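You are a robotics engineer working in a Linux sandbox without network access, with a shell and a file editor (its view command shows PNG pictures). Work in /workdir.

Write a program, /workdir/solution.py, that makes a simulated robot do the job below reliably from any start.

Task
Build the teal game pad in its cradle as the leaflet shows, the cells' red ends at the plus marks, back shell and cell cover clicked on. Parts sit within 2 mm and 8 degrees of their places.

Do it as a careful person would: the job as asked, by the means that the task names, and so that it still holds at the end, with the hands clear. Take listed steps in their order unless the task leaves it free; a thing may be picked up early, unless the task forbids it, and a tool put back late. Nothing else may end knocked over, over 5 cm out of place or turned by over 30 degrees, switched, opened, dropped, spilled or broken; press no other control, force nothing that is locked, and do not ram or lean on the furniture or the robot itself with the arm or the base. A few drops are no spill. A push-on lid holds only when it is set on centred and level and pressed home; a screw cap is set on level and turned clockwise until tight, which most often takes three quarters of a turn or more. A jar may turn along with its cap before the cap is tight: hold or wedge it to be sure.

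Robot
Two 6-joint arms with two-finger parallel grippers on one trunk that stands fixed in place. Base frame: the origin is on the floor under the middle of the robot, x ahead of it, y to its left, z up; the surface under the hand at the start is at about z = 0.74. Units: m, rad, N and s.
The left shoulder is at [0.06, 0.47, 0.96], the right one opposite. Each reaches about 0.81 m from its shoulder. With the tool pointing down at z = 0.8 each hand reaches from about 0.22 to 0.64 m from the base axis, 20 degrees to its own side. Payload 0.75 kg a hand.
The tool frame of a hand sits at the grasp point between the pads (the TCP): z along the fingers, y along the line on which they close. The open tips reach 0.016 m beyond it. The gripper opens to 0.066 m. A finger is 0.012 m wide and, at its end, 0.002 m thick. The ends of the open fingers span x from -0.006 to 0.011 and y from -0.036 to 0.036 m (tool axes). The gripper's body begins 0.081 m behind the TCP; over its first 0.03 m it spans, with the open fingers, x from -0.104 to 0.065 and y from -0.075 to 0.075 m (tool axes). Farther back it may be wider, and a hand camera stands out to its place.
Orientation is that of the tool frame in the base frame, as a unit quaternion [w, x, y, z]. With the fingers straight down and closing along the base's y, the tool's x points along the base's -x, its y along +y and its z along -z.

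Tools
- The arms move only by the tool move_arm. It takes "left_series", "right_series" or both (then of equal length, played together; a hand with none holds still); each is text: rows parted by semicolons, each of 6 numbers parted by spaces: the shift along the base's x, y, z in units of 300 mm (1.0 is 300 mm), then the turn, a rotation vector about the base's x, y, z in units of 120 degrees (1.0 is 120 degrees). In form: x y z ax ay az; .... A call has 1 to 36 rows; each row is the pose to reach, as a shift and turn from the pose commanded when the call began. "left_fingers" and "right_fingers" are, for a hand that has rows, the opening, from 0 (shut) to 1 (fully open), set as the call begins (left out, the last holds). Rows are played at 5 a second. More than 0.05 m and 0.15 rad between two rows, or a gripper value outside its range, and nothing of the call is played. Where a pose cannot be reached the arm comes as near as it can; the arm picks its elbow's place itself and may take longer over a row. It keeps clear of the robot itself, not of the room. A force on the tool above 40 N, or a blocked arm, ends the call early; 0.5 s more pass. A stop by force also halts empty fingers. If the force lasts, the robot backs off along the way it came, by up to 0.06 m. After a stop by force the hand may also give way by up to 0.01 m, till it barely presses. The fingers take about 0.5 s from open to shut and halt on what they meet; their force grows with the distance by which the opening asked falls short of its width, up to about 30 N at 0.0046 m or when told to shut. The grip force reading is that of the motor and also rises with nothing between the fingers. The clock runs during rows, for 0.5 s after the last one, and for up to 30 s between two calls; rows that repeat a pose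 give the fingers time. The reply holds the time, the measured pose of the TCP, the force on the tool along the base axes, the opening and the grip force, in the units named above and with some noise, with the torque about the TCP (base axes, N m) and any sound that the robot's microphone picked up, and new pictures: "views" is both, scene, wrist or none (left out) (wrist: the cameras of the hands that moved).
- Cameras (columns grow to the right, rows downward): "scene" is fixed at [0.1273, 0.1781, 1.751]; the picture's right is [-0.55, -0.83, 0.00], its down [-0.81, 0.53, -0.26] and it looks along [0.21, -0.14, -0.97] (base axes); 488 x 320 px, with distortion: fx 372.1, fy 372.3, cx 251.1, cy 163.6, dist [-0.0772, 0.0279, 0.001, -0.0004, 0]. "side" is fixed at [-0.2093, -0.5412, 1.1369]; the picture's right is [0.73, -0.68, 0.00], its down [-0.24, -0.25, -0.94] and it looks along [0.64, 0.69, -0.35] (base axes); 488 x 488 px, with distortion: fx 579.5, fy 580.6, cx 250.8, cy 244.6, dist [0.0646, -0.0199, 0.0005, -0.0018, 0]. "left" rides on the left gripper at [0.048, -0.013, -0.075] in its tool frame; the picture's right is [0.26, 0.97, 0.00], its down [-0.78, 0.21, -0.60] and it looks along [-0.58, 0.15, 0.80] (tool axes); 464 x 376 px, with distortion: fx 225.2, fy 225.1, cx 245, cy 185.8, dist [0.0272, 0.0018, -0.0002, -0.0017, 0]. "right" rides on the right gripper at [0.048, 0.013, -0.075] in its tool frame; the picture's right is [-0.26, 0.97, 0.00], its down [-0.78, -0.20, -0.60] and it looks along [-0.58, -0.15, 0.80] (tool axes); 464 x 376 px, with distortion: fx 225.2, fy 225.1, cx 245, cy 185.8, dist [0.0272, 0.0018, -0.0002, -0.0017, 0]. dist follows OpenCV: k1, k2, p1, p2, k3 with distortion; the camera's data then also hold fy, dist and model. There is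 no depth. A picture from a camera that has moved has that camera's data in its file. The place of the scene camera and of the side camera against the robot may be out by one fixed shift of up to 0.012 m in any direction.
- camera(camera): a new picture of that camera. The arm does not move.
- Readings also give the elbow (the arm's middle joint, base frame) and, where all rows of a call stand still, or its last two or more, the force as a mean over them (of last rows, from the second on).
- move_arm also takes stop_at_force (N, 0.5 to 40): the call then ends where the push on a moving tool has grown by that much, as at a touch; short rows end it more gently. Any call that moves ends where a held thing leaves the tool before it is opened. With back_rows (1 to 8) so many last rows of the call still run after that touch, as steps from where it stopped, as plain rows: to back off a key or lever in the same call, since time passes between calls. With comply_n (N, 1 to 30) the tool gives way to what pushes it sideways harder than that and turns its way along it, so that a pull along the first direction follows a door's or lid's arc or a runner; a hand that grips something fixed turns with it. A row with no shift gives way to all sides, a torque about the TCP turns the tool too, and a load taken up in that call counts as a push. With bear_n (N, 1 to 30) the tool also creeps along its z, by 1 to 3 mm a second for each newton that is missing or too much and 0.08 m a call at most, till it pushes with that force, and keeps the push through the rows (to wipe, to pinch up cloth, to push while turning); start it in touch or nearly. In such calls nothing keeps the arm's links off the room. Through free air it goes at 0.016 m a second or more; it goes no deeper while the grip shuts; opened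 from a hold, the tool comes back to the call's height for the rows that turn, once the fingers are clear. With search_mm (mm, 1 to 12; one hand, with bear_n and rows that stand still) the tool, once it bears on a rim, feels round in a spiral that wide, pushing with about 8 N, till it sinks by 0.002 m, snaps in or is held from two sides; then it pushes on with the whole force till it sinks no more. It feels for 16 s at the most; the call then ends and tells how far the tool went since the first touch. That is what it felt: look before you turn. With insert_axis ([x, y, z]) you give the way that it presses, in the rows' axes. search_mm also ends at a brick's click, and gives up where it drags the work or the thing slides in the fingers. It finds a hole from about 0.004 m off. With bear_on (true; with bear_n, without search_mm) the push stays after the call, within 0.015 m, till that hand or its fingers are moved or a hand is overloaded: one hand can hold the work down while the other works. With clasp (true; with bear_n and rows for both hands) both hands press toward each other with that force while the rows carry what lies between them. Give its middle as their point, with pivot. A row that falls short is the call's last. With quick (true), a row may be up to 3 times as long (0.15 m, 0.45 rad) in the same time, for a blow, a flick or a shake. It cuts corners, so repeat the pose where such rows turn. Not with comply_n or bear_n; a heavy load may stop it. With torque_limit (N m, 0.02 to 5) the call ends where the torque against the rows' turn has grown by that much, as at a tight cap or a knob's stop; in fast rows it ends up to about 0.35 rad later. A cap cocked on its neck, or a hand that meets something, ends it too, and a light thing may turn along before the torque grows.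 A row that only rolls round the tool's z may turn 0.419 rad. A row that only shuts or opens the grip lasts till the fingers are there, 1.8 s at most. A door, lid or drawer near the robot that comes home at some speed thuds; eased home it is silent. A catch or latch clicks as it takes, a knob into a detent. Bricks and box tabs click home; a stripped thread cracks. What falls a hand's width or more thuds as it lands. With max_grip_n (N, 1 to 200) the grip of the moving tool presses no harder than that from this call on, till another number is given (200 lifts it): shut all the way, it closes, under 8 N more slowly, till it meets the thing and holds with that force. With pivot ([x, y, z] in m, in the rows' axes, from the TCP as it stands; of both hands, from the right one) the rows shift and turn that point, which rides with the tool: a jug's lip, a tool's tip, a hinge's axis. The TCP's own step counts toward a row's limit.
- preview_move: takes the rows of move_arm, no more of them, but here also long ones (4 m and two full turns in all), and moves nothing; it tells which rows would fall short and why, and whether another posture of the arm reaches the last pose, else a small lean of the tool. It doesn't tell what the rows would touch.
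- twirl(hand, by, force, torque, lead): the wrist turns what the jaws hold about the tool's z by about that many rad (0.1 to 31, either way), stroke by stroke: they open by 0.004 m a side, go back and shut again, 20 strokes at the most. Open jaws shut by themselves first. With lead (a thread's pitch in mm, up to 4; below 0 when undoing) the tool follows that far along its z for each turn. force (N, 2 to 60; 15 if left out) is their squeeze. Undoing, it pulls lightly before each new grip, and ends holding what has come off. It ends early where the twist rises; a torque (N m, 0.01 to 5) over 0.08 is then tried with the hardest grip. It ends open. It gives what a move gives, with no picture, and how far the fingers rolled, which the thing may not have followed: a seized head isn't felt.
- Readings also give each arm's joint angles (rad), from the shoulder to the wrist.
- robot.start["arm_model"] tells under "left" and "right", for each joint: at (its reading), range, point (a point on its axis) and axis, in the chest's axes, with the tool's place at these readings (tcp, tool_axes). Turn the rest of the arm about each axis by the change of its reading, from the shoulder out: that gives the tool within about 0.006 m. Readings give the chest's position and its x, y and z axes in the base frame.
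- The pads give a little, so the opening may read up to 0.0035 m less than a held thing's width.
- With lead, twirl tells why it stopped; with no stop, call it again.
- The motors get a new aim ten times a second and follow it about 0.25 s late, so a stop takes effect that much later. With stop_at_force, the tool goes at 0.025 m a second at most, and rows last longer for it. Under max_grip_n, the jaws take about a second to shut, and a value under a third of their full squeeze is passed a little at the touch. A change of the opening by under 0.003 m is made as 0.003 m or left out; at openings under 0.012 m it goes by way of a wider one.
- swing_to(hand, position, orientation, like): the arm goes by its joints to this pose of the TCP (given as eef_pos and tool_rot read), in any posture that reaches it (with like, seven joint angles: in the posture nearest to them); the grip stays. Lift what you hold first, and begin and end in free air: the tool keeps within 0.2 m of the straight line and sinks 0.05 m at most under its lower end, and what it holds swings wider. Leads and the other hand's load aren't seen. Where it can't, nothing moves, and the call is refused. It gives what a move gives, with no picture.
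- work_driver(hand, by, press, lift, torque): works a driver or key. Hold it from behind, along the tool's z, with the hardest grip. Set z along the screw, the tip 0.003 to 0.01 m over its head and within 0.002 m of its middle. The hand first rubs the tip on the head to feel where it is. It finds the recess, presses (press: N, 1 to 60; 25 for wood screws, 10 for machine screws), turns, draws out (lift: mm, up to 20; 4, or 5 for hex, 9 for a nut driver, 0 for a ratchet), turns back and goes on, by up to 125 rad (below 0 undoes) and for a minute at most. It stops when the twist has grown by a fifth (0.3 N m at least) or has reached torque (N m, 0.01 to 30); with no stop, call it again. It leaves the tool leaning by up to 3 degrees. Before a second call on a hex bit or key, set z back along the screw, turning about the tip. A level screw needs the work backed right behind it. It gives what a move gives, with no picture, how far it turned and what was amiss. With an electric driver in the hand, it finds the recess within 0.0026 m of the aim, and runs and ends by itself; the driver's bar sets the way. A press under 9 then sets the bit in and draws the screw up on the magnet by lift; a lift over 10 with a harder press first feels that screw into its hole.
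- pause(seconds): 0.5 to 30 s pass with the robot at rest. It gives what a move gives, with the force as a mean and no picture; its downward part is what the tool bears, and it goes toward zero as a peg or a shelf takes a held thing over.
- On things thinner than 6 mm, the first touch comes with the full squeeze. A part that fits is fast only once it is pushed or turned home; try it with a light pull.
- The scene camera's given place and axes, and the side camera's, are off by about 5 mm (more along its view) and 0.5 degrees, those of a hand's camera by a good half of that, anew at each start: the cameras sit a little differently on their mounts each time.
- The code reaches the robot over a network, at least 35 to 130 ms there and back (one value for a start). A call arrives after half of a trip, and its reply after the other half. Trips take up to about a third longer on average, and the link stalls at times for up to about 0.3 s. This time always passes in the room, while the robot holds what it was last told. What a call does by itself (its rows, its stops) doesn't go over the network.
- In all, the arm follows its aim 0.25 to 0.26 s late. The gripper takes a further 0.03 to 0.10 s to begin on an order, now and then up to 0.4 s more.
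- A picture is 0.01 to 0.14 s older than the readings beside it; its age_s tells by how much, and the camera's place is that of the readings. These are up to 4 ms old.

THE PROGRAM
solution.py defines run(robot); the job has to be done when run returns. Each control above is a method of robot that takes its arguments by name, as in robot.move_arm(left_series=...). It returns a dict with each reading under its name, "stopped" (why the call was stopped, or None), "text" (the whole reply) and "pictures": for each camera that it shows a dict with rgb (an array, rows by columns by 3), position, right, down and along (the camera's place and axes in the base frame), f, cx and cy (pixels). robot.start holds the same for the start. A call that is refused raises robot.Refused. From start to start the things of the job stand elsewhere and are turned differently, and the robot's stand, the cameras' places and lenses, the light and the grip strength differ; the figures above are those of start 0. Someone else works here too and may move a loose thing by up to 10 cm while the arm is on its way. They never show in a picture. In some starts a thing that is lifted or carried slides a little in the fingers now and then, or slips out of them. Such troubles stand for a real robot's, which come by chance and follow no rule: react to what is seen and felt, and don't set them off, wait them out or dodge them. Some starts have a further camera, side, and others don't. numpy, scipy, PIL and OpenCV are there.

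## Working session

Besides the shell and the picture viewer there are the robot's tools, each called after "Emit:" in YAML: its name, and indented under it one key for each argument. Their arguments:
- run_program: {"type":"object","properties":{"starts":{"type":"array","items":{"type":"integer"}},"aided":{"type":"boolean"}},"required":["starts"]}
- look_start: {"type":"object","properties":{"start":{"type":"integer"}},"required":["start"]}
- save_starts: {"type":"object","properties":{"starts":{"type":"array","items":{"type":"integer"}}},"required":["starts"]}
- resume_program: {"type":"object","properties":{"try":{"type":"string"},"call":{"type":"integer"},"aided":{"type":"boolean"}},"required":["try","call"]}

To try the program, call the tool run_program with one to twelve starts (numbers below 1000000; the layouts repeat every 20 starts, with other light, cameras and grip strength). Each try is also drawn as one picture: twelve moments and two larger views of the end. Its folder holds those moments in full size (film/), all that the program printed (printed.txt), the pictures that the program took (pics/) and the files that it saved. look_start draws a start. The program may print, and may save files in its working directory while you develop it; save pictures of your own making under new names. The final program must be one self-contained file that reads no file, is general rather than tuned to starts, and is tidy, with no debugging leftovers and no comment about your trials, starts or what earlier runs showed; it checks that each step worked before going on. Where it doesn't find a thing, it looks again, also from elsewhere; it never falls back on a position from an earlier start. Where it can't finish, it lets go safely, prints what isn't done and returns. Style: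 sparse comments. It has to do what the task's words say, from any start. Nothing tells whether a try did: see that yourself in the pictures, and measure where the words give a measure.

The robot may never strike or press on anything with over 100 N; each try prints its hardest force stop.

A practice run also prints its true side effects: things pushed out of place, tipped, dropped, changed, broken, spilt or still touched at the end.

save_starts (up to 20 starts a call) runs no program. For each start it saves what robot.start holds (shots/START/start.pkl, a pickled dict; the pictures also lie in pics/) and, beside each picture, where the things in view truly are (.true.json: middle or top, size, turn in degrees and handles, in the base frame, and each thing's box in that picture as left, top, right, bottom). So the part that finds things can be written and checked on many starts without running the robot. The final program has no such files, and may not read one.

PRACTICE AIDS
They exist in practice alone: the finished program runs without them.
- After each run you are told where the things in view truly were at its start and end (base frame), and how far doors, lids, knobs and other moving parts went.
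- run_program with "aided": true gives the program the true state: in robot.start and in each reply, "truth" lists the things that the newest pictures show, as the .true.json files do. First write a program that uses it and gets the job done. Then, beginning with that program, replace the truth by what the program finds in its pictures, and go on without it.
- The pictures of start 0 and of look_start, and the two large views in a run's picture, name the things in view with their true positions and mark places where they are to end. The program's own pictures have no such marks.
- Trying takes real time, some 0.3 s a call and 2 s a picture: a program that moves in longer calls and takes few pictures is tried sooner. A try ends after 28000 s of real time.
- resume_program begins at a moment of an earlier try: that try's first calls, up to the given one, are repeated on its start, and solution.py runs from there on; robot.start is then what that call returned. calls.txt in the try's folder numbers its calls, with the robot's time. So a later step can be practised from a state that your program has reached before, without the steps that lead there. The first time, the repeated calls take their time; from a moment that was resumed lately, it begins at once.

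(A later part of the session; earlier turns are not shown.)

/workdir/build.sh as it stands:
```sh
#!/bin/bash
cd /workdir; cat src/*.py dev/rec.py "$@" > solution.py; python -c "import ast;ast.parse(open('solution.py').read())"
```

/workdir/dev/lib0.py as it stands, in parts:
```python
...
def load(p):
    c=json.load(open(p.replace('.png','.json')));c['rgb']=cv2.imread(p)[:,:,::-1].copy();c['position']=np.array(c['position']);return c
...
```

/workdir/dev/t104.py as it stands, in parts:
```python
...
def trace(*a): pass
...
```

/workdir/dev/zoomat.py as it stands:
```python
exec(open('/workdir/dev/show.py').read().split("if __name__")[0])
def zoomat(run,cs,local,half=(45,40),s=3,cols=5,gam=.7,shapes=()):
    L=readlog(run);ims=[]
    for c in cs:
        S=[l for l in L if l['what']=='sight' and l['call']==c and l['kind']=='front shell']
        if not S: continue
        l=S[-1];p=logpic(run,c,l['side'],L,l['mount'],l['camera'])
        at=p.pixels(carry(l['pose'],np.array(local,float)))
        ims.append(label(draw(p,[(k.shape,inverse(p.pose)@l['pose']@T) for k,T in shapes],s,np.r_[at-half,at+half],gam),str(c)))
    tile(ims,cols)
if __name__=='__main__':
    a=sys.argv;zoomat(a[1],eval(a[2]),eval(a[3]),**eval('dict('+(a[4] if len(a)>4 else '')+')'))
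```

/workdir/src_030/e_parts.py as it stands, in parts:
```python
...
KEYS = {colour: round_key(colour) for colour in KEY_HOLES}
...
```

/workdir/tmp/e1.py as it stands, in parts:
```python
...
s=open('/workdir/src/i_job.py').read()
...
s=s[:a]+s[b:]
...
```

View /workdir/tmp/a.png

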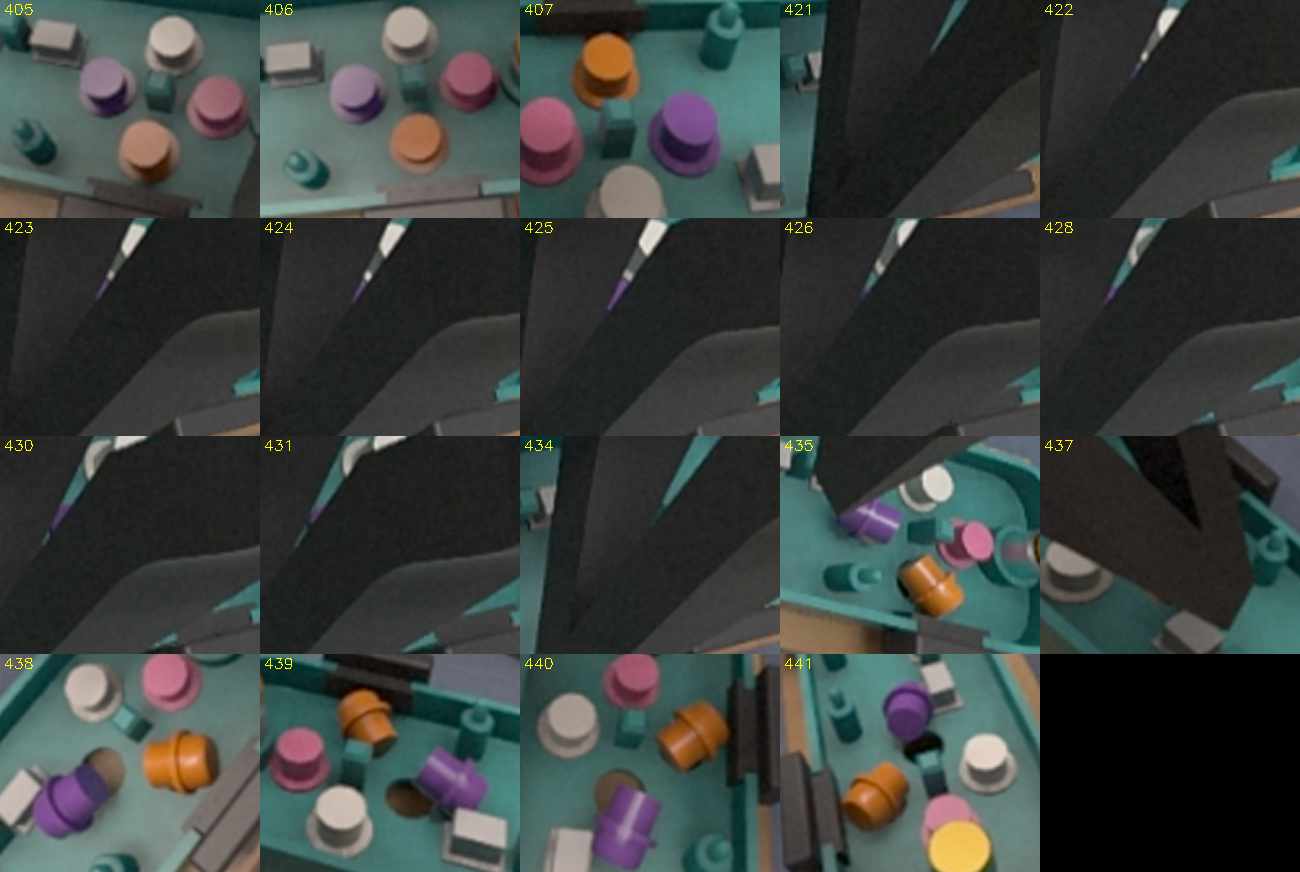

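```bash
cd /workdir && W=190 ./tr.sh 030_start614 419 437 '.' | grep  "base\|held\|heard\|stopp"; grep -n "^ *4[123][0-9]\b" runs/030_start614/calls.txt | cut -c1-160 | sed -n 8,28p; cat src/b_arm.py
```

```text
[421] held 0.66 125 [-0.05 -0.11 -0.03 -0.09 -0.25 0.1]
[421] base 0.7 0.7 276 [-0.35 0.29 -0.27 0.07 -0.04 0.15]
[422] held 0.66 124 [0.02 0.14 0.05 0.06 0.09 -0.01]
[422] base 0.76 0.76 205 [0.29 -0.43 -0.73 0.07 -0.07 0.17]
[423] held 0.65 124 [0.01 0.02 0.03 0.04 0.1 -0.03]
[423] base 0.69 0.69 229 [-0.49 0.21 -0.1 -0.02 -0.03 0.09]
[424] held 0.66 124 [0. 0. 0.02 0.01 0.06 0.01]
[424] base 0.71 0.71 223 [-0.32 0.04 0.06 0.06 -0.05 0.15]
[425] held 0.6 103 [0.08 0.01 0.07 -0. 0.32 0.03]
[425] base 0.68 0.68 222 [-0.58 -0.18 0.07 0.03 -0.06 0.13]
[426] held 0.6 103 [0.05 0.05 0.05 0.03 0.23 -0.02]
[426] base 0.71 0.71 197 [-0.36 -0.11 0.21 0.05 -0.07 0.09]
[427] held 0.6 103 [0.01 -0.04 0.02 -0.01 0.13 0.03]
[427] base 0.71 0.71 200 [-0.33 -0.15 0.07 0.06 -0.09 0.14]
[428] held 0.57 101 [0. 0.05 0.02 0.04 0.07 -0.07]
[428] base 0.69 0.69 186 [-0.15 -0.33 0.19 0.03 -0.05 -0.07]
[429] held 0.56 102 [0.05 0.08 0.05 0.02 0.23 -0.03]
[429] base 0.65 0.65 183 [0.32 -0.12 0.08 0.01 -0.06 -0.16]
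[430] held 0.57 103 [-0.13 0.19 -0.05 0.2 0.22 -0.25]
[430] base 0.68 0.68 180 [0.66 0.38 0.2 0.09 -0.09 0.11]
[431] held 0.56 99 [0.01 -0.15 -0.01 0.06 0.12 -0.12]
[431] base 0.66 0.66 185 [0.8 0.65 0.13 0.03 -0.08 0.21]
[434] base 0.67 0.67 367 [0.84 0.37 -0.01 0.06 -0.05 0.11]
[435] base 0.68 0.68 392 [0.74 0.62 0.44 0.17 -0.14 0.09]
[437] base 0.7 0.7 407 [0.27 0.38 0.43 0.05 -0.24 0.14]
417:417 1233.0 s move_arm
418:418 1234.6 s move_arm
419:419 1242.4 s move_arm
420:420 1250.2 s move_arm
421:421 1251.0 s move_arm
422:422 1253.2 s move_arm
423:423 1254.6 s move_arm
424:424 1256.3 s move_arm
425:425 1258.8 s move_arm
426:426 1261.0 s move_arm
427:427 1262.9 s move_arm
428:428 1265.4 s move_arm
429:429 1267.8 s move_arm
430:430 1270.4 s move_arm
431:431 1272.2 s move_arm
432:432 1273.2 s move_arm
433:433 1274.8 s move_arm
434:434 1277.0 s move_arm
435:435 1279.7 s move_arm
436:436 1286.9 s move_arm
437:437 1290.5 s move_arm


# ---------------------------------------------------------------- arms

UPPER_ARM, ELBOW_BEND, FOREARM, HAND = np.hypot(300, 60), np.arctan2(60, 300), 300.0, 199.8
LOWEST = np.array([-3.0, -1.5, 0.42, -2.9, 0.2, -3.05])
HIGHEST = np.array([3.0, 1.21, 2.9, 2.9, 2.15, 3.05])
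STIFFNESS = np.array([165, 280, 450, 50, 160, 15]) * 1000.0
FULL_GAP = 66.0
SAFE_HEIGHT = 803.0
DRIFT_STEP = np.repeat([3, 0.015], 3)
DOWN = np.diag([-1.0, 1.0, -1.0])


class Setback(Exception):
    """Something went otherwise than planned; the step is tried anew."""


def about(axis, angles):
    return Rotation.from_rotvec(np.multiply.outer(np.ravel(angles), axis)).as_matrix().reshape(np.shape(angles) + (3, 3))


def aimed(at, yaw=0.0, lean=0.0):
    """A tool pose with the fingers down, leaning away from the camera's side, turned about the vertical."""
    return pose(at, spin(Z * np.radians(yaw)) @ spin(-Y * np.radians(lean)) @ DOWN)


class Arm:
    """One arm: its kinematics with their calibration, and moves that allow for sag and friction."""

    def __init__(self, robot, side):
        self.robot, self.side = robot, side
        self.sign = -1 if side == 'left' else 1
        self.shoulder = np.array([60.0, -470.0 * self.sign, 960.0])
        along = unit([-0.577, -0.1528 * self.sign, 0.8024])
        right = unit(np.cross(along, Z))
        self.nominal_mount = pose((48.2, 12.7 * self.sign, -74.7), np.c_[right, np.cross(along, right), along])
        self.mount = self.nominal_mount.copy()
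        self.errors = np.zeros(6)
        self.encoder_bias = np.zeros(6)
        self.drift_doubt = 1.0
        self.home = aimed((270, -330 * self.sign, 960))
        self.mat = np.array([500.0, 0.0])
        self.opening = FULL_GAP
        self.load = self.hold = None
        self.snaps = 0
        self.note(robot.start)
        self.lose_aim()

    def forward(self, q):
        q = np.moveaxis(np.asarray(q, float), -1, 0)
        base = about(Z, self.sign * q[0])
        forearm = base @ about(Y, q[1] + q[2])
        R = forearm @ about(Z, self.sign * q[3]) @ about(Y, q[4]) @ about(Z, self.sign * q[5])
        T = np.zeros(R.shape[:-2] + (4, 4))
        T[..., :3, :3], T[..., 3, 3] = R, 1
        T[..., :3, 3] = self.shoulder + base @ about(Y, q[1]) @ (60, 0, 300) + FOREARM * forearm[..., 2] + HAND * R[..., 2]
        return T

    def backward(self, T):
        wrist = T[..., :3, 3] - HAND * T[..., :3, 2] - self.shoulder
        yaw = np.arctan2(wrist[..., 1], wrist[..., 0])
        cosine = ((wrist ** 2).sum(-1) - UPPER_ARM ** 2 - FOREARM ** 2) / (2 * UPPER_ARM * FOREARM)
        elbow = np.arccos(np.clip(cosine, -1, 1))
        upper = (np.arctan2(np.hypot(wrist[..., 0], wrist[..., 1]), wrist[..., 2])
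                 - np.arctan2(FOREARM * np.sin(elbow), UPPER_ARM + FOREARM * np.cos(elbow)))
        M = np.swapaxes(about(Z, yaw) @ about(Y, upper + elbow), -1, -2) @ T[..., :3, :3]
        return np.stack([self.sign * yaw, upper - ELBOW_BEND, elbow + ELBOW_BEND,
                         self.sign * np.arctan2(M[..., 1, 2], M[..., 0, 2]), np.arccos(np.clip(M[..., 2, 2], -1, 1)),
                         self.sign * np.arctan2(M[..., 2, 1], -M[..., 2, 0])], -1)

    def tool_at(self, q):
        return self.forward(q + self.errors)

    def joints_for(self, T):
        return self.backward(T) - self.errors

    @property
    def tool(self):
        return self.tool_at(self.q)

    @staticmethod
    def play(q):
        """How far the joints sag behind their aim, and the half width of their friction bands."""
        forearm = np.sin(q[1] + q[2])
        lever = 0.6 * np.sin(q[1] + ELBOW_BEND) + 0.3 * forearm
        return (np.array([0, 7.2 + 26.7 * lever, 10.4 * forearm - 3.7, 0, 1, 0]) / 1000,
                np.array([2.5, 10 + 14.5 * lever, 5.8, 2.5, 2.9, 2.5]) / 1000)

    def note(self, reply):
        self.reply = reply
        self.snaps += 'snap' in str(reply.get('heard'))
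        self.gap = 1000 * reply[self.side + '_finger_gap']
        self.force = np.array(reply[self.side + '_force'])
        encoders = np.delete(reply[self.side + '_joint angles'], 2)
        shot = (reply.get('pictures') or {}).get(self.side)
        self.picture = Picture(shot) if shot else None
        if shot:
            self.q = self.backward(self.picture.read @ inverse(self.nominal_mount))
            self.encoder_bias += 0.3 * (self.q - encoders - self.encoder_bias)
            self.picture.q, self.picture.gap, self.picture.arm = self.q, self.gap, self
            self.picture.pose = self.tool @ self.mount
            mask_fingers(self.picture, self.mount, self.gap)
        else:
            self.q = encoders + self.encoder_bias
        return self.picture

    def swing(self, q):
        """Goes by the joints; this also makes the commanded pose known."""
        T = self.forward(q)
        turn = Rotation.from_matrix(T[:3, :3]).as_quat(scalar_first=True)
        self.note(self.robot.swing_to(hand=self.side, position=list(T[:3, 3] / 1000), orientation=list(turn),
                                      like=list(np.insert(q, 2, 0))))
        self.aim, self.astray, self.drift_doubt = np.array(q), False, 1.0

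    def lose_aim(self):
        self.aim, self.astray = self.q - self.play(self.q)[0], True

    def bounded(self, q):
        """Keeps the shoulder off its stop; the tool tilts a little so that its tips stay in place."""
        if q[1] > HIGHEST[1]:
            tip, q, others = carry(self.forward(q), TIP), np.r_[q[0], HIGHEST[1], q[2:]], [0, 2, 4]
            for _ in range(3):
                q[others] += np.clip(np.linalg.solve(self.jacobian(q, TIP)[:3, others], tip - carry(self.forward(q), TIP)), -0.1, 0.1)
        return q

    def leads(self, path):
        """The aims that bring the joints along the path."""
        sag, band = self.play(self.q)
        lead, before, aims = np.clip(self.aim + sag - self.q, -band, band), self.q, []
        for q in path:
            sag, band = self.play(q)
            lead = np.clip(lead + 10 * (q - before), -band, band)
            aims.append(q - sag + lead)
            before = q
        return aims

    def play_rows(self, aims, opening=None, look=False, **options):
        """Plays joint aims as rows, with more rows between those that lie too far apart."""
        rows, before = [], self.aim
        for aim in map(self.bounded, aims):
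            for n in itertools.count(1):
                steps = before + np.outer(np.arange(n + 1) / n, aim - before)
                poses = self.forward(steps)
                if all((np.linalg.norm(difference(B, A).reshape(2, 3), axis=1) < (48, 0.147)).all()
                       for A, B in zip(poses, poses[1:])):
                    break
            rows += zip(steps[1:], poses[1:])
            before = aim
        if opening is not None:
            self.opening = float(np.clip(opening, 0, FULL_GAP))
            options[self.side + '_fingers'] = self.opening / FULL_GAP
        while rows:
            batch, rows = rows[:36], rows[36:]
            start = self.forward(self.aim)
            scale = np.repeat([300, np.radians(120)], 3)
            options[self.side + '_series'] = ';'.join(
                ' '.join(f'{x:.7f}' for x in difference(T, start) / scale) for _, T in batch)
            self.note(self.robot.move_arm(views='wrist' if look and not rows else 'none', **options))
            self.aim = batch[-1][0]
            if self.reply['stopped'] or any('out of reach' in key for key in self.reply):
                trace('stopped', self.reply['stopped'], [v for k, v in self.reply.items() if 'of reach' in k])  # dev
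                self.lose_aim()
                raise Setback(f"the {self.side} arm stopped: {self.reply['stopped'] or 'out of reach'}")

    def follow(self, path, rest=1, free=True, **options):
        """Moves along a path of joint angles; in free air it learns from where the arm ends up."""
        path = [self.bounded(q) for q in path]
        aims, before = self.leads(path), self.tool
        self.play_rows(aims + aims[-1:] * rest, **options)
        record(self, path, free)  # dev
        self.drift_doubt += 0.03 + (0.03 * np.linalg.norm(difference(self.tool, before) * np.repeat([1, 200], 3))) ** 2
        if free:
            gain = min(self.drift_doubt / (self.drift_doubt + 0.25), 0.8)
            change = np.clip(gain * difference(self.forward(self.q), self.forward(path[-1])), -DRIFT_STEP, DRIFT_STEP)
            self.drift_doubt = 0.25 * gain
            self.aim = self.aim + np.linalg.solve(self.jacobian(self.aim), change)

    def stay(self, rows=1, **options):
        self.play_rows([self.aim] * rows, **options)

    def relax(self):
        """Takes the push off without moving: the aim goes into the joints' friction bands."""
        sag, band = self.play(self.q)
        self.play_rows([self.q - sag + np.clip(self.aim + sag - self.q, -0.3 * band, 0.3 * band)] * 2)

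    def jacobian(self, q, point=(0, 0, 0)):
        here = self.forward(q) @ pose(point)
        return np.array([difference(T @ pose(point), here) for T in self.forward(q + 1e-5 * np.eye(6))]).T * 1e5

    def push(self, newtons, **options):
        """Presses straight down with the fingertips, harder and harder, till something snaps."""
        rest, snaps, start = self.aim, self.snaps, self.tool @ pose(TIP)
        by_force = self.jacobian(self.q, TIP)[:3].T / STIFFNESS[:, None]
        outward, correction = unit((start[:3, 3] - self.shoulder) * (1, 1, 0)), 0.0
        for force in np.arange(7, newtons + 1, 4):
            aim = rest + by_force @ (correction * outward - force * Z)
            self.play_rows([*np.linspace(self.aim, aim, 5)[1:], aim, aim])
            trace('   push', force, correction, difference(self.tool @ pose(TIP), start)[:3] @ np.c_[outward, np.cross(Z, outward), Z], self.force @ np.c_[outward, np.cross(Z, outward), Z])  # dev
            correction += 0.3 * np.sign(self.force @ outward) * max(abs(self.force @ outward) - 4, 0)
            if self.snaps > snaps:
                break
        self.play_rows(np.linspace(self.aim, rest, 4)[1:], **options)

    def line(self, T, step=12.0, start=None):
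        """Joints along a straight way to T."""
        start = self.tool if start is None else start
        way = difference(T, start)
        n = int(max(np.linalg.norm(way[:3]) / step, np.linalg.norm(way[3:]) / 0.1)) + 1
        return list(self.joints_for(np.array([nudged(start, way * (k + 1) / n) for k in range(n)])))

    def creep(self, tools):
        """Joints along a short way on which the wrist spares shoulder and elbow from turning back, which upsets the height."""
        path, weights = [self.q], np.array([1, 1, 0.5, 10, 10, 10])
        for T in tools:
            q = path[-1]
            way = difference(T @ pose(TIP), self.tool_at(q) @ pose(TIP))
            bounds = (-1, 0, min(0.6 - q[2], -1e-6), -1, -1, -1), (1, 1, 0, 1, 1, 1)
            path.append(q + lsq_linear(weights[:, None] * self.jacobian(q + self.errors, TIP), weights * way, bounds, 'bvls').x)
        return path[1:]

    def arc(self, q, start):
        """Joints along the way to q in joint space."""
        way = difference(self.tool_at(q), self.tool_at(start))
        n = int(max(np.linalg.norm(way[:3]) / 36, abs(q - start).max() / 0.125, np.linalg.norm(way[3:]) / 0.125)) + 1
        return [start + (q - start) * (k + 1) / n for k in range(n)]

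    def go(self, T, step=6.0, **options):
        self.follow(self.line(T, step), **options)

    def headroom(self, T):
        """How far the hand and its load would be above the safe height."""
        points = [BODY, on_fingers(finger_section(TIP[2]), FULL_GAP).reshape(-1, 3)]
        if self.load:
            points.append(carry(self.hold, self.load.kind.shape.corners))
        return carry(T, np.vstack(points))[:, 2].min() - SAFE_HEIGHT

    def travel(self, T, **options):
        """Up, across and down to T."""
        if self.astray:
            self.astray = False
            with contextlib.suppress(Setback):
                self.travel(self.home)
            self.astray = True
            self.swing(self.joints_for(self.home))
        up, over = (lifted(U, max(0, -self.headroom(U))) for U in (self.tool, T))
        path = self.line(up, 15)
        for q in self.arc(self.joints_for(over), path[-1]):
            U = self.tool_at(q)
            q[1] += min(0, self.headroom(U)) / np.linalg.norm(U[:2, 3] - self.shoulder[:2])
            path.append(q)
        self.follow(path + self.line(T, 12, over), **options)

    def holds(self, width):
        return width - 4.5 < self.gap < width + 1.5
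```

```bash
cd /workdir && python dev/zoomat.py 030_start614 "[422,425,426,427,428,429,430,431,434]" "(-34,-4,5)" "half=(30,28),s=6,cols=3,shapes=[(KEYS[c],pose((*at,-6))) for c,at in KEY_HOLES.items()]"
```

```text
(no output)
```

View /workdir/tmp/a.png

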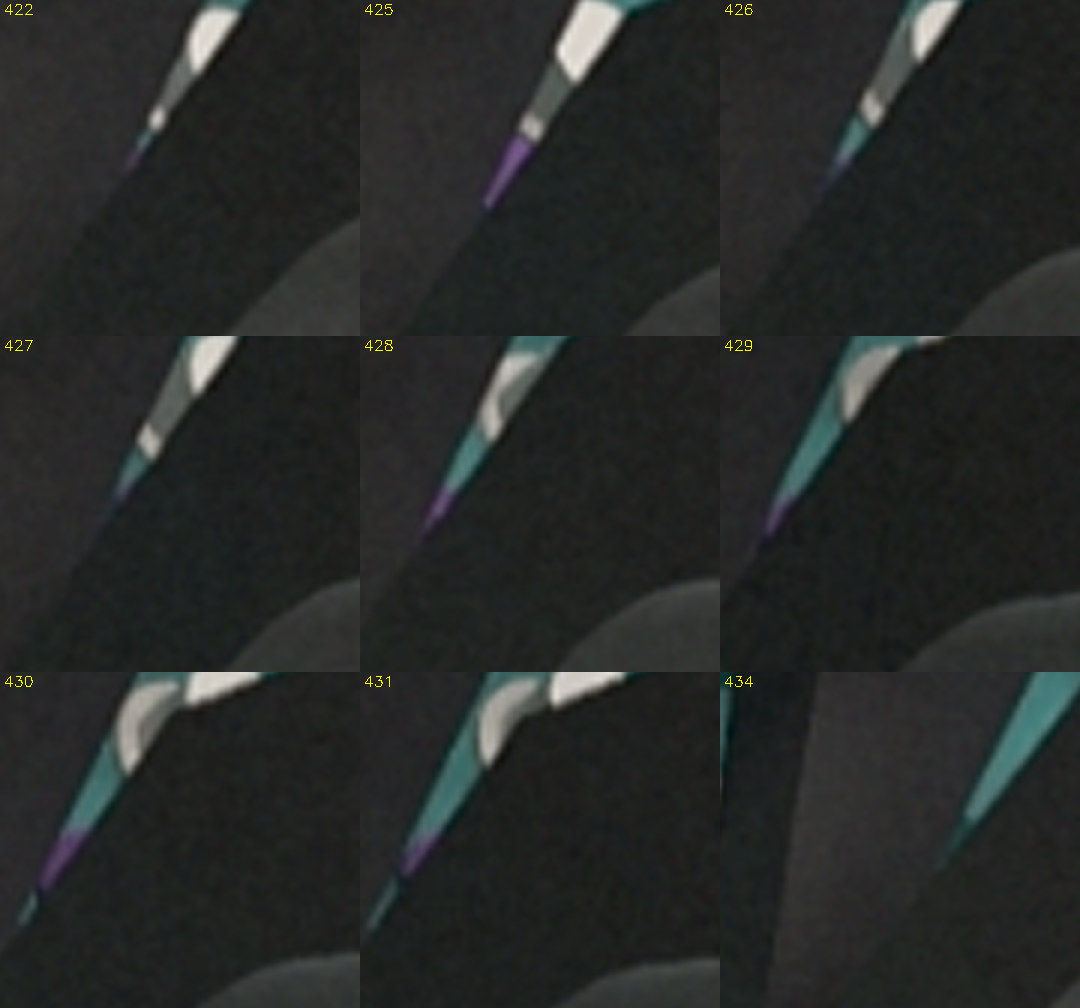

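```bash
cd /workdir && cat > dev/x10.py <<'E'
import pickle
def readlog(p):
    L=[]
    with open(p,'rb') as f:
        while True:
            try: L.append(pickle.load(f))
            except EOFError: return L
def show(tag, r):
    out=[]
    for t in r.get('truth') or []:
        n=t.get('name') or t.get('thing')
        if any(k in str(n) for k in ('key','motor','shell','cradle')):
            out.append((str(n)[:9], [round(1000*x,1) for x in (t.get('middle') or t.get('top'))]))
    print(tag, r['right_force'], r['right_eef_pos'], r.get('heard'), out)
def run(robot):
    calls={l['call']:l for l in readlog('/workdir/runs/030_start614/log.pkl') if l['what']=='call'}
    r=robot.camera(camera='scene'); print(str(r.get('truth'))[:400]); show('430',r)
    for c in (431,432,433,434):
        getattr(robot,calls[c]['name'])(**calls[c]['args'])
        show(str(c),robot.camera(camera='scene'))
        try: robot.camera(camera='side')
        except robot.Refused: pass
E
cp dev/x10.py solution.py; python - <<'E'
exec(open('/workdir/dev/logs.py').read())
L=readlog('030_start614')
for l in L:
    if l['what']=='call' and 430<=l['call']<=434: print(l['call'],{k:(v[-200:] if isinstance(v,str) else v) for k,v in l['args'].items()})
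E
```

```text
430 {'views': 'wrist', 'right_series': '291 -0.0014904;0.0035144 0.0049112 -0.0058659 0.0035464 0.0001800 -0.0015621;0.0035144 0.0049112 -0.0058659 0.0035464 0.0001800 -0.0015621;0.0035144 0.0049112 -0.0058659 0.0035464 0.0001800 -0.0015621'}
431 {'views': 'wrist', 'right_series': '.0010154;0.0007454 -0.0063990 -0.0141598 -0.0025357 0.0042873 -0.0007074;0.0007454 -0.0063990 -0.0141598 -0.0025357 0.0042873 -0.0007074;0.0007454 -0.0063990 -0.0141598 -0.0025357 0.0042873 -0.0007074'}
432 {'views': 'none', 'right_series': '0.0073304 0.0094293 0.0405249 0.0077048 -0.0062371 0.0004041;0.0073304 0.0094293 0.0405249 0.0077048 -0.0062371 0.0004041'}
433 {'views': 'none', 'right_fingers': 0.5863636363636364, 'right_series': ' 0.0000000 0.0000000;0.0000000 0.0000000 0.0000000 0.0000000 0.0000000 0.0000000;0.0000000 0.0000000 0.0000000 0.0000000 0.0000000 0.0000000;0.0000000 0.0000000 0.0000000 0.0000000 0.0000000 0.0000000'}
434 {'views': 'wrist', 'right_series': '0112698 0.0001311;0.0100075 0.0112344 0.1683766 0.0126619 -0.0112823 0.0000676;0.0094655 0.0105258 0.1826417 0.0126530 -0.0112948 0.0000019;0.0094655 0.0105258 0.1826417 0.0126530 -0.0112948 0.0000019'}
```

Emit:
resume_program:
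  try: "030_start614"
  call: 430
  aided: true

```text
start 614: the program crashed; ended at 1271 s after 1 calls; force stops 0; side effects: gp shoulder0 is still touched; picture: runs/031_start614/film.png
truly, at the start (base frame, m): orange round key middle [0.492, -0.125, 0.747], turned -23.0 degrees; purple round key middle [0.339, -0.126, 0.747], turned 25.0 degrees; white round key middle [0.424, -0.211, 0.747], turned -45.0 degrees; pink round key middle [0.408, -0.295, 0.747], turned -7.0 degrees; cross key middle [0.604, -0.277, 0.749], turned -133.0 degrees; menu key middle [0.347, 0.085, 0.747], turned 119.0 degrees; menu key middle [0.536, -0.121, 0.747], turned -68.0 degrees; shoulder key middle [0.606, -0.121, 0.747], turned -6.0 degrees; rumble motor middle [0.406, 0.015, 0.752], turned 179.0 degrees; shoulder key middle [0.465, -0.215, 0.747], turned 58.0 degrees; rumble motor middle [0.664, -0.126, 0.752], turned 65.0 degrees; square contact pad middle [0.559, 0.323, 0.756], turned -94.0 degrees; square contact pad middle [0.554, 0.257, 0.756], turned -94.0 degrees; narrow contact pad middle [0.551, 0.205, 0.756], turned -4.0 degrees; circuit board middle [0.645, 0.252, 0.758], turned 47.0 degrees; pad cell middle [0.423, 0.086, 0.747], turned 40.0 degrees
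truly, at the end (base frame, m): orange round key middle [0.54, 0.089, 0.756], turned -127.0 degrees; purple round key middle [0.525, 0.074, 0.756], turned -20.0 degrees; white round key middle [0.511, 0.088, 0.756], turned 103.0 degrees; pink round key middle [0.525, 0.103, 0.756], turned 69.0 degrees; cross key middle [0.526, 0.002, 0.758], turned 0.0 degrees; menu key middle [0.516, 0.058, 0.757], turned -90.0 degrees; menu key middle [0.516, 0.033, 0.757], turned -90.0 degrees; shoulder key middle [0.557, -0.001, 0.77], turned -91.0 degrees; rumble motor middle [0.526, 0.12, 0.767], turned 104.0 degrees; shoulder key middle [0.557, 0.092, 0.764], turned -90.0 degrees; rumble motor middle [0.525, -0.029, 0.768], turned 92.0 degrees; square contact pad middle [0.559, 0.323, 0.756], turned -94.0 degrees; square contact pad middle [0.554, 0.257, 0.756], turned -94.0 degrees; narrow contact pad middle [0.551, 0.205, 0.756], turned -4.0 degrees; circuit board middle [0.645, 0.252, 0.758], turned 47.0 degrees; pad cell middle [0.423, 0.086, 0.747], turned 40.0 degrees
[{'name': 'orange round key', 'centre': [0.54, 0.089, 0.756], 'size': [0.015, 0.015, 0.015], 'yaw': -127.0, 'tilt': 0, 'foot_top_z': [0.749, 0.764]}, {'name': 'purple round key', 'centre': [0.525, 0.074, 0.756], 'size': [0.015, 0.015, 0.015], 'yaw': -20.0, 'tilt': 0, 'foot_top_z': [0.749, 0.764]}, {'name': 'white round key', 'centre': [0.511, 0.088, 0.756], 'size': [0.015, 0.015, 0.015], 'yaw': 10
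Traceback (most recent call last):
  File "solution.py", line 17, in run
    r=robot.camera(camera='scene'); print(str(r.get('truth'))[:400]); show('430',r)
                                                                      ~~~~^^^^^^^^^
  File "solution.py", line 13, in show
    out.append((str(n)[:9], [round(1000*x,1) for x in (t.get('middle') or t.get('top'))]))
                                                       ^^^^^^^^^^^^^^^^^^^^^^^^^^^^^^^
TypeError: 'NoneType' object is not iterable
```

```bash
cd /workdir && sed -i "s/\[round(1000\*x,1) for x in (t.get('middle') or t.get('top'))\]/[round(1000*x) for x in t['centre']],t.get('tilt')/; s/print(str(r.get('truth'))\[:400\]); //" dev/x10.py && cp dev/x10.py solution.py
```

```text
(no output)
```

Emit:
resume_program:
  try: "030_start614"
  call: 430
  aided: true

```text
start 614: the program crashed; ended at 1271 s after 1 calls; force stops 0; side effects: gp shoulder0 is still touched; picture: runs/032_start614/film.png
truly, at the start (base frame, m): orange round key middle [0.492, -0.125, 0.747], turned -23.0 degrees; purple round key middle [0.339, -0.126, 0.747], turned 25.0 degrees; white round key middle [0.424, -0.211, 0.747], turned -45.0 degrees; pink round key middle [0.408, -0.295, 0.747], turned -7.0 degrees; cross key middle [0.604, -0.277, 0.749], turned -133.0 degrees; menu key middle [0.347, 0.085, 0.747], turned 119.0 degrees; menu key middle [0.536, -0.121, 0.747], turned -68.0 degrees; shoulder key middle [0.606, -0.121, 0.747], turned -6.0 degrees; rumble motor middle [0.406, 0.015, 0.752], turned 179.0 degrees; shoulder key middle [0.465, -0.215, 0.747], turned 58.0 degrees; rumble motor middle [0.664, -0.126, 0.752], turned 65.0 degrees; square contact pad middle [0.559,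 0.323, 0.756], turned -94.0 degrees; square contact pad middle [0.554, 0.257, 0.756], turned -94.0 degrees; narrow contact pad middle [0.551, 0.205, 0.756], turned -4.0 degrees; circuit board middle [0.645, 0.252, 0.758], turned 47.0 degrees; pad cell middle [0.423, 0.086, 0.747], turned 40.0 degrees
truly, at the end (base frame, m): orange round key middle [0.54, 0.089, 0.756], turned -127.0 degrees; purple round key middle [0.525, 0.074, 0.756], turned -20.0 degrees; white round key middle [0.511, 0.088, 0.756], turned 103.0 degrees; pink round key middle [0.525, 0.103, 0.756], turned 69.0 degrees; cross key middle [0.526, 0.002, 0.758], turned 0.0 degrees; menu key middle [0.516, 0.058, 0.757], turned -90.0 degrees; menu key middle [0.516, 0.033, 0.757], turned -90.0 degrees; shoulder key middle [0.557, -0.001, 0.77], turned -91.0 degrees; rumble motor middle [0.526, 0.12, 0.767], turned 104.0 degrees; shoulder key middle [0.557, 0.092, 0.764], turned -90.0 degrees; rumble motor middle [0.525, -0.029, 0.768], turned 92.0 degrees; square contact pad middle [0.559, 0.323, 0.756], turned -94.0 degrees; square contact pad middle [0.554, 0.257, 0.756], turned -94.0 degrees; narrow contact pad middle [0.551, 0.205, 0.756], turned -4.0 degrees; circuit board middle [0.645, 0.252, 0.758], turned 47.0 degrees; pad cell middle [0.423, 0.086, 0.747], turned 40.0 degrees
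Traceback (most recent call last):
  File "solution.py", line 17, in run
    r=robot.camera(camera='scene'); show('430',r)
                                    ~~~~^^^^^^^^^
  File "solution.py", line 14, in show
    print(tag, r['right_force'], r['right_eef_pos'], r.get('heard'), out)
               ~^^^^^^^^^^^^^^^
KeyError: 'right_force'
```

```bash
cd /workdir && cat > dev/x10.py <<'E'
import pickle
def readlog(p):
    L=[]
    with open(p,'rb') as f:
        while True:
            try: L.append(pickle.load(f))
            except EOFError: return L
def show(tag, r):
    print(tag, [(t['name'][:6], *[round(1000*x) for x in t['centre']], t.get('tilt')) for t in r.get('truth') or [] if 'centre' in t and any(k in t['name'] for k in ('round','shoulder','motor','shell','cradle'))])
def run(robot):
    calls={l['call']:l for l in readlog('/workdir/runs/030_start614/log.pkl') if l['what']=='call'}
    show('430',robot.camera(camera='scene'))
    for c in (431,432,433,434):
        r=getattr(robot,calls[c]['name'])(**calls[c]['args'])
        print(r.get('right_force'), r.get('right_eef_pos'), r.get('heard'))
        show(str(c),robot.camera(camera='scene'))
E
cp dev/x10.py solution.py
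```

```text
(no output)
```

Emit:
resume_program:
  try: "030_start614"
  call: 430
  aided: true

```text
start 614: the program ran to its end; ended at 1277 s after 9 calls; force stops 0; side effects: none; picture: runs/033_start614/film.png
truly, at the start (base frame, m): orange round key middle [0.492, -0.125, 0.747], turned -23.0 degrees; purple round key middle [0.339, -0.126, 0.747], turned 25.0 degrees; white round key middle [0.424, -0.211, 0.747], turned -45.0 degrees; pink round key middle [0.408, -0.295, 0.747], turned -7.0 degrees; cross key middle [0.604, -0.277, 0.749], turned -133.0 degrees; menu key middle [0.347, 0.085, 0.747], turned 119.0 degrees; menu key middle [0.536, -0.121, 0.747], turned -68.0 degrees; shoulder key middle [0.606, -0.121, 0.747], turned -6.0 degrees; rumble motor middle [0.406, 0.015, 0.752], turned 179.0 degrees; shoulder key middle [0.465, -0.215, 0.747], turned 58.0 degrees; rumble motor middle [0.664, -0.126, 0.752], turned 65.0 degrees; square contact pad middle [0.559, 0.323, 0.756], turned -94.0 degrees; square contact pad middle [0.554, 0.257, 0.756], turned -94.0 degrees; narrow contact pad middle [0.551, 0.205, 0.756], turned -4.0 degrees; circuit board middle [0.645, 0.252, 0.758], turned 47.0 degrees; pad cell middle [0.423, 0.086, 0.747], turned 40.0 degrees
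truly, at the end (base frame, m): orange round key middle [0.54, 0.088, 0.756], turned -126.0 degrees; purple round key middle [0.525, 0.074, 0.756], turned -11.0 degrees; white round key middle [0.512, 0.089, 0.76], turned 100.0 degrees; pink round key middle [0.525, 0.103, 0.756], turned 68.0 degrees; cross key middle [0.525, 0.002, 0.758], turned 0.0 degrees; menu key middle [0.515, 0.057, 0.757], turned -90.0 degrees; menu key middle [0.515, 0.033, 0.757], turned -90.0 degrees; shoulder key middle [0.557, 0.0, 0.764], turned -90.0 degrees; rumble motor middle [0.525, 0.12, 0.767], turned 104.0 degrees; shoulder key middle [0.557, 0.092, 0.764], turned -90.0 degrees; rumble motor middle [0.524, -0.029, 0.768], turned 92.0 degrees; square contact pad middle [0.559, 0.323, 0.756], turned -94.0 degrees; square contact pad middle [0.554, 0.257, 0.756], turned -94.0 degrees; narrow contact pad middle [0.551, 0.205, 0.756], turned -4.0 degrees; circuit board middle [0.645, 0.252, 0.758], turned 47.0 degrees; pad cell middle [0.423, 0.086, 0.747], turned 40.0 degrees
430 [('orange', 540, 89, 756, 0), ('purple', 525, 74, 756, 0), ('white ', 511, 88, 756, 0), ('pink r', 525, 103, 756, 0), ('should', 557, -1, 770, 7), ('rumble', 526, 120, 767, 0), ('should', 557, 92, 764, 5), ('rumble', 525, -29, 768, 7)]
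[0.8, -0.6, 4.1] [0.5515, 0.0008, 0.7827] None
431 [('orange', 540, 89, 757, 0), ('purple', 525, 74, 757, 0), ('white ', 511, 88, 757, 0), ('pink r', 525, 103, 757, 0), ('should', 557, -1, 767, 7), ('rumble', 526, 120, 767, 0), ('should', 557, 92, 764, 5), ('rumble', 525, -29, 768, 7)]
[-1.4, -1.2, 0.9] [0.5516, 0.0011, 0.7853] None
432 [('orange', 540, 88, 759, 1), ('purple', 526, 74, 758, 1), ('white ', 511, 88, 758, 1), ('pink r', 525, 103, 758, 1), ('should', 557, -1, 770, 7), ('rumble', 525, 120, 769, 1), ('should', 557, 92, 767, 4), ('rumble', 525, -29, 769, 8)]
[-6.1, -6.6, 0.4] [0.5522, 0.0018, 0.7877] None
433 [('orange', 540, 88, 756, 0), ('purple', 525, 74, 756, 0), ('white ', 512, 89, 760, 51), ('pink r', 525, 103, 756, 0), ('should', 557, 0, 764, 4), ('rumble', 525, 120, 767, 0), ('should', 557, 92, 764, 4), ('rumble', 524, -29, 768, 7)]
[2.8, 2.7, -4.1] [0.5519, 0.0018, 0.8138] None
434 [('orange', 540, 88, 756, 0), ('purple', 525, 74, 756, 0), ('white ', 512, 89, 760, 51), ('pink r', 525, 103, 756, 0), ('should', 557, 0, 764, 4), ('rumble', 525, 120, 767, 0), ('should', 557, 92, 764, 4), ('rumble', 524, -29, 768, 7)]
```

```bash
cd /workdir && ./build.sh; cat dev/logs.py; cat > dev/t105.py <<'E'
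exec(open('/workdir/dev/logs.py').read())
import re
rows=[]
for run in sorted(d.split('/')[-1] for d in glob.glob('/workdir/runs/0[23][07-9]_start*') if d.split('/')[-1][:3] in ('027','028','029','030')):
    L=[l for l in readlog(run) if l['what']=='call'];tr=open(f'/workdir/runs/{run}/trace.txt').read()
    steps=[(int(m[1]),m[2],m[3]) for m in re.finditer(r'\[(\d+)\] STEP (.*?) (?:left|right) \S+ (seat|relay)',tr)]
    for a,b,c in zip(L,L[1:],L[2:]):
        for side in ('left','right'):
            if c['name']=='move_arm' and c['args'].get(side+'_fingers',0)>0 and c['args'][side+'_series'].count(';')==3 and b['name']=='move_arm' and b['args'].get(side+'_series','').count(';')==1 and b['args']['views']=='none' and 'max_grip_n' not in c['args']:
                z=[1000*x['reply'][side+'_eef_pos'][2] for x in (a,b,c)]
                kind=[s for s in steps if s[0]<c['call']][-1]
                cmd=300*float(b['args'][side+'_series'].split()[2])
                rows.append((kind[1],kind[2],a['reply'][side+'_joint angles'][3],z[1]-z[0],z[2]-z[1],cmd,a['reply'][side+'_force'][2],run,c['call']))
import collections
for key in sorted({(('round' if r[0] in [k.name for k in KEYS.values()] else r[0]),r[1]) for r in rows},key=lambda k:k[::-1]):
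    R=np.array([r[2:7] for r in rows if (('round' if r[0] in [k.name for k in KEYS.values()] else r[0]),r[1])==key])
    print(f'{key[0]:13}{key[1]:6}{len(R):4}','relax dz',np.percentile(R[:,1],[0,50,90,100]).round(1),'open dz',np.percentile(R[:,2],[0,50,90,100]).round(1),'cmd',np.percentile(R[:,3],[0,50,100]).round(0),'Fz',np.percentile(R[:,4],[0,50,100]).round(0))
print(*[ (r[0],round(r[2],2),round(r[3],1),round(r[4],1),r[6],r[7],r[8]) for r in sorted(rows,key=lambda r:-r[3]-max(r[4],0)) if r[1]=='seat'][:25],sep='\n')
E
python dev/t105.py
```

```text
exec(open('/workdir/dev/eng.py').read())
def readlog(run):
    out=[]
    with open(f'/workdir/runs/{run}/log.pkl','rb') as f:
        while True:
            try: out.append(pickle.load(f))
            except EOFError: break
    return out
def dummy_arm(side):
    a=Arm.__new__(Arm);a.side=side;a.sign=-1 if side=='left' else 1;a.shoulder=np.array([60.0, -470.0 * a.sign, 960.0]);a.errors=np.zeros(6)
    along = unit([-0.577, -0.1528 * a.sign, 0.8024]);right = unit(np.cross(along, Z))
    a.nominal_mount = pose((48.2, 12.7 * a.sign, -74.7), np.c_[right, np.cross(along, right), along]);a.mount=a.nominal_mount
    return a
def logpic(run,call,side,L=None,mount=None,camera=None,gap=None):
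    c=[l for l in L if l['what']=='call' and l['call']==call][0]
    s=dict(c['reply']['pictures'][side]);n=sum(1 for l in L if l['what']=='call' and l['call']<=call and side in (l['reply'].get('pictures') or {}))
    files=sorted(glob.glob(f'/workdir/runs/{run}/pics/*_{side}.png'),key=lambda f:int(f.split('/')[-1].split('_')[0]))
    if not files[0].split('/')[-1].startswith('000'): n-=1
    s['rgb']=cv2.imread(files[n])[:,:,::-1].copy()
    p=Picture(s);p.gap=1000*c['reply'][side+'_finger_gap']
    if camera is not None: p.pose=camera
    if mount is not None: mask_fingers(p,mount,p.gap)
    return p
def logpic(run,call,side,L=None,mount=None,camera=None,gap=None):
    c=[l for l in L if l['what']=='call' and l['call']==call][0]
    s=dict(c['reply']['pictures'][side]);n=sum(1 for l in L if l['what']=='call' and l['call']<=call and side in (l['reply'].get('pictures') or {}))
    files=sorted(glob.glob(f'/workdir/runs/{run}/pics/*_{side}.png'),key=lambda f:int(f.split('/')[-1].split('_')[0]))
    n-=0 if side in (L[0]['reply'].get('pictures') or {}) else 1
    s['rgb']=cv2.imread(files[n])[:,:,::-1].copy()
    p=Picture(s);p.gap=1000*c['reply'][side+'_finger_gap']
    if camera is not None: p.pose=camera
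    if mount is not None: mask_fingers(p,mount,p.gap)
    return p
def arms_of(run):
    st=pickle.load(open(sorted(glob.glob(f'/workdir/runs/{run}/states/*.pkl'))[0],'rb'));A={k:dummy_arm(k) for k in('left','right')}
    for a,(d,_) in zip(A.values(),st['arms']): a.mount,a.errors,a.mat=d['mount'],d['errors'],d['mat']
    return A
def posed(run,call,L,A):
    c=[l for l in L if l['what']=='call' and l['call']==call][0];side=next(iter(c['reply']['pictures']));a=A[side]
    p=logpic(run,call,side,L,a.mount);p.arm=a;p.q=a.backward(p.read@inverse(a.nominal_mount));p.pose=a.tool_at(p.q)@a.mount;p.call=call
    return p
back shell   relay    7 relax dz [0.  0.  0.2 0.3] open dz [-0.5  0.   0.   0.1] cmd [ 0.  9. 12.] Fz [-0.  6. 12.]
board        relay    6 relax dz [-0.3  0.   0.3  0.5] open dz [-0.1 -0.1  0.3  0.3] cmd [ 6.  8. 12.] Fz [3. 5. 7.]
cover        relay    1 relax dz [0. 0. 0. 0.] open dz [0. 0. 0. 0.] cmd [11. 11. 11.] Fz [6. 6. 6.]
cross key    relay    2 relax dz [-0.7 -0.1  0.4  0.5] open dz [-0.8 -0.5 -0.2 -0.1] cmd [6. 8. 9.] Fz [2. 2. 2.]
menu key     relay   19 relax dz [-0.2  0.1  0.9  2. ] open dz [-2.6  0.   0.2  0.5] cmd [ 7.  9. 12.] Fz [ 1.  3. 12.]
motor        relay    1 relax dz [0.3 0.3 0.3 0.3] open dz [0.2 0.2 0.2 0.2] cmd [5. 5. 5.] Fz [2. 2. 2.]
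round        relay   54 relax dz [-0.3  0.1  0.9  1.8] open dz [-1.8  0.   0.2  1. ] cmd [ 6.  9. 12.] Fz [ 1.  4. 12.]
shoulder key relay   21 relax dz [-0.1  0.1  0.9  1.6] open dz [-0.4  0.1  0.6  1.3] cmd [-5.  7. 11.] Fz [-3.  2.  7.]
square pad   relay   10 relax dz [-0.3  0.1  0.6  3. ] open dz [-0.2  0.   0.4  0.8] cmd [ 7.  8. 14.] Fz [ 2.  4. 13.]
back shell   seat    27 relax dz [-0.4  0.1  1.4  5.1] open dz [-0.6  0.1  0.5  2.4] cmd [-0. 11. 22.] Fz [-0.  4. 13.]
board        seat    21 relax dz [-0.1  0.2  0.8  3. ] open dz [-2.4  0.1  1.8  3. ] cmd [-1.  9. 12.] Fz [-2.  2.  8.]
cell         seat    42 relax dz [-1.4  0.   1.1  3.6] open dz [-2.3  0.   0.5  2.6] cmd [-4. 12. 15.] Fz [-1.  4.  8.]
cover        seat    19 relax dz [-0.1  0.1  0.4  2.2] open dz [-1.6  0.1  0.4  5.2] cmd [-4. 11. 14.] Fz [-2.  4. 12.]
cross key    seat    30 relax dz [-0.7  0.   1.7  2.4] open dz [-5.  -0.   0.5  1.4] cmd [-5.  9. 14.] Fz [-3.  3. 11.]
menu key     seat    49 relax dz [-0.5  0.   0.7  3.2] open dz [-2.3  0.1  0.3  1.7] cmd [-0. 10. 13.] Fz [-2.  3. 12.]
motor        seat    46 relax dz [-0.3  0.   0.8  1.2] open dz [-1.7  0.   0.3  0.7] cmd [ 3.  6. 11.] Fz [0. 3. 7.]
narrow pad   seat    21 relax dz [-1.3 -0.1  0.3  3.4] open dz [-1.6  0.   0.2  0.3] cmd [-1. 10. 14.] Fz [0. 2. 8.]
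round        seat    97 relax dz [-1.4  0.1  1.   3.3] open dz [-2.2  0.1  0.4  2.4] cmd [-7.  9. 13.] Fz [-2.  2. 12.]
shoulder key seat    53 relax dz [-0.3  0.1  1.8  3.2] open dz [-1.8  0.1  0.7  2.7] cmd [ 6. 10. 16.] Fz [-0.  3. 10.]
square pad   seat    44 relax dz [-0.4  0.1  0.8  4.4] open dz [-1.8  0.   1.4  4. ] cmd [-8.  9. 13.] Fz [-4.  2.  9.]
('cell', 0.83, 3.6, 2.6, 2.6, '028_start81', 510)
('cover', 0.71, 0.3, 5.2, -1.5, '028_start81', 687)
('back shell', 0.94, 5.1, 0.1, 6.5, '029_start72', 614)
('shoulder key', 0.68, 2.1, 2.7, 5.6, '027_start65', 394)
('square pad', 0.74, 4.4, -1.6, 3.4, '027_start70', 486)
('square pad', 0.72, 1.4, 2.6, 5.0, '030_start79', 425)
('board', 0.77, 1.3, 2.7, 2.1, '028_start93', 597)
('square pad', 0.64, 0.0, 4.0, 1.3, '029_start72', 440)
('white key', 0.79, 3.3, 0.4, 4.6, '027_start64', 160)
('cell', 0.97, 3.6, 0.0, 1.1, '028_start66', 486)
('menu key', 0.81, 3.2, 0.3, 1.6, '029_start72', 219)
('narrow pad', 0.83, 3.4, -1.0, 0.8, '030_start79', 500)
('square pad', 0.65, -0.2, 3.5, -2.3, '028_start93', 530)
('shoulder key', 0.58, 3.2, 0.1, 5.1, '027_start62', 434)
('board', 0.79, 0.1, 3.0, -1.6, '028_start67', 473)
('board', 0.77, 3.0, -0.1, 4.9, '028_start66', 424)
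('white key', 0.8, 1.4, 1.4, 1.9, '028_start85', 151)
('back shell', 1.03, 2.6, 0.2, 2.3, '028_start85', 536)
('purple key', 0.85, 2.8, 0.0, 2.0, '030_start78', 124)
('pink key', 0.93, 0.2, 2.4, -1.8, '030_start79', 60)
('board', 0.84, 0.8, 1.8, -1.5, '030_start78', 508)
('shoulder key', 0.75, 1.7, 0.7, 1.5, '027_start64', 329)
('cross key', 0.71, 2.4, -5.0, 2.5, '029_start75', 199)
('cross key', 0.85, 2.4, 0.0, 3.2, '030_start76', 278)
('shoulder key', 0.59, 2.4, -1.8, 1.3, '027_start70', 433)
```

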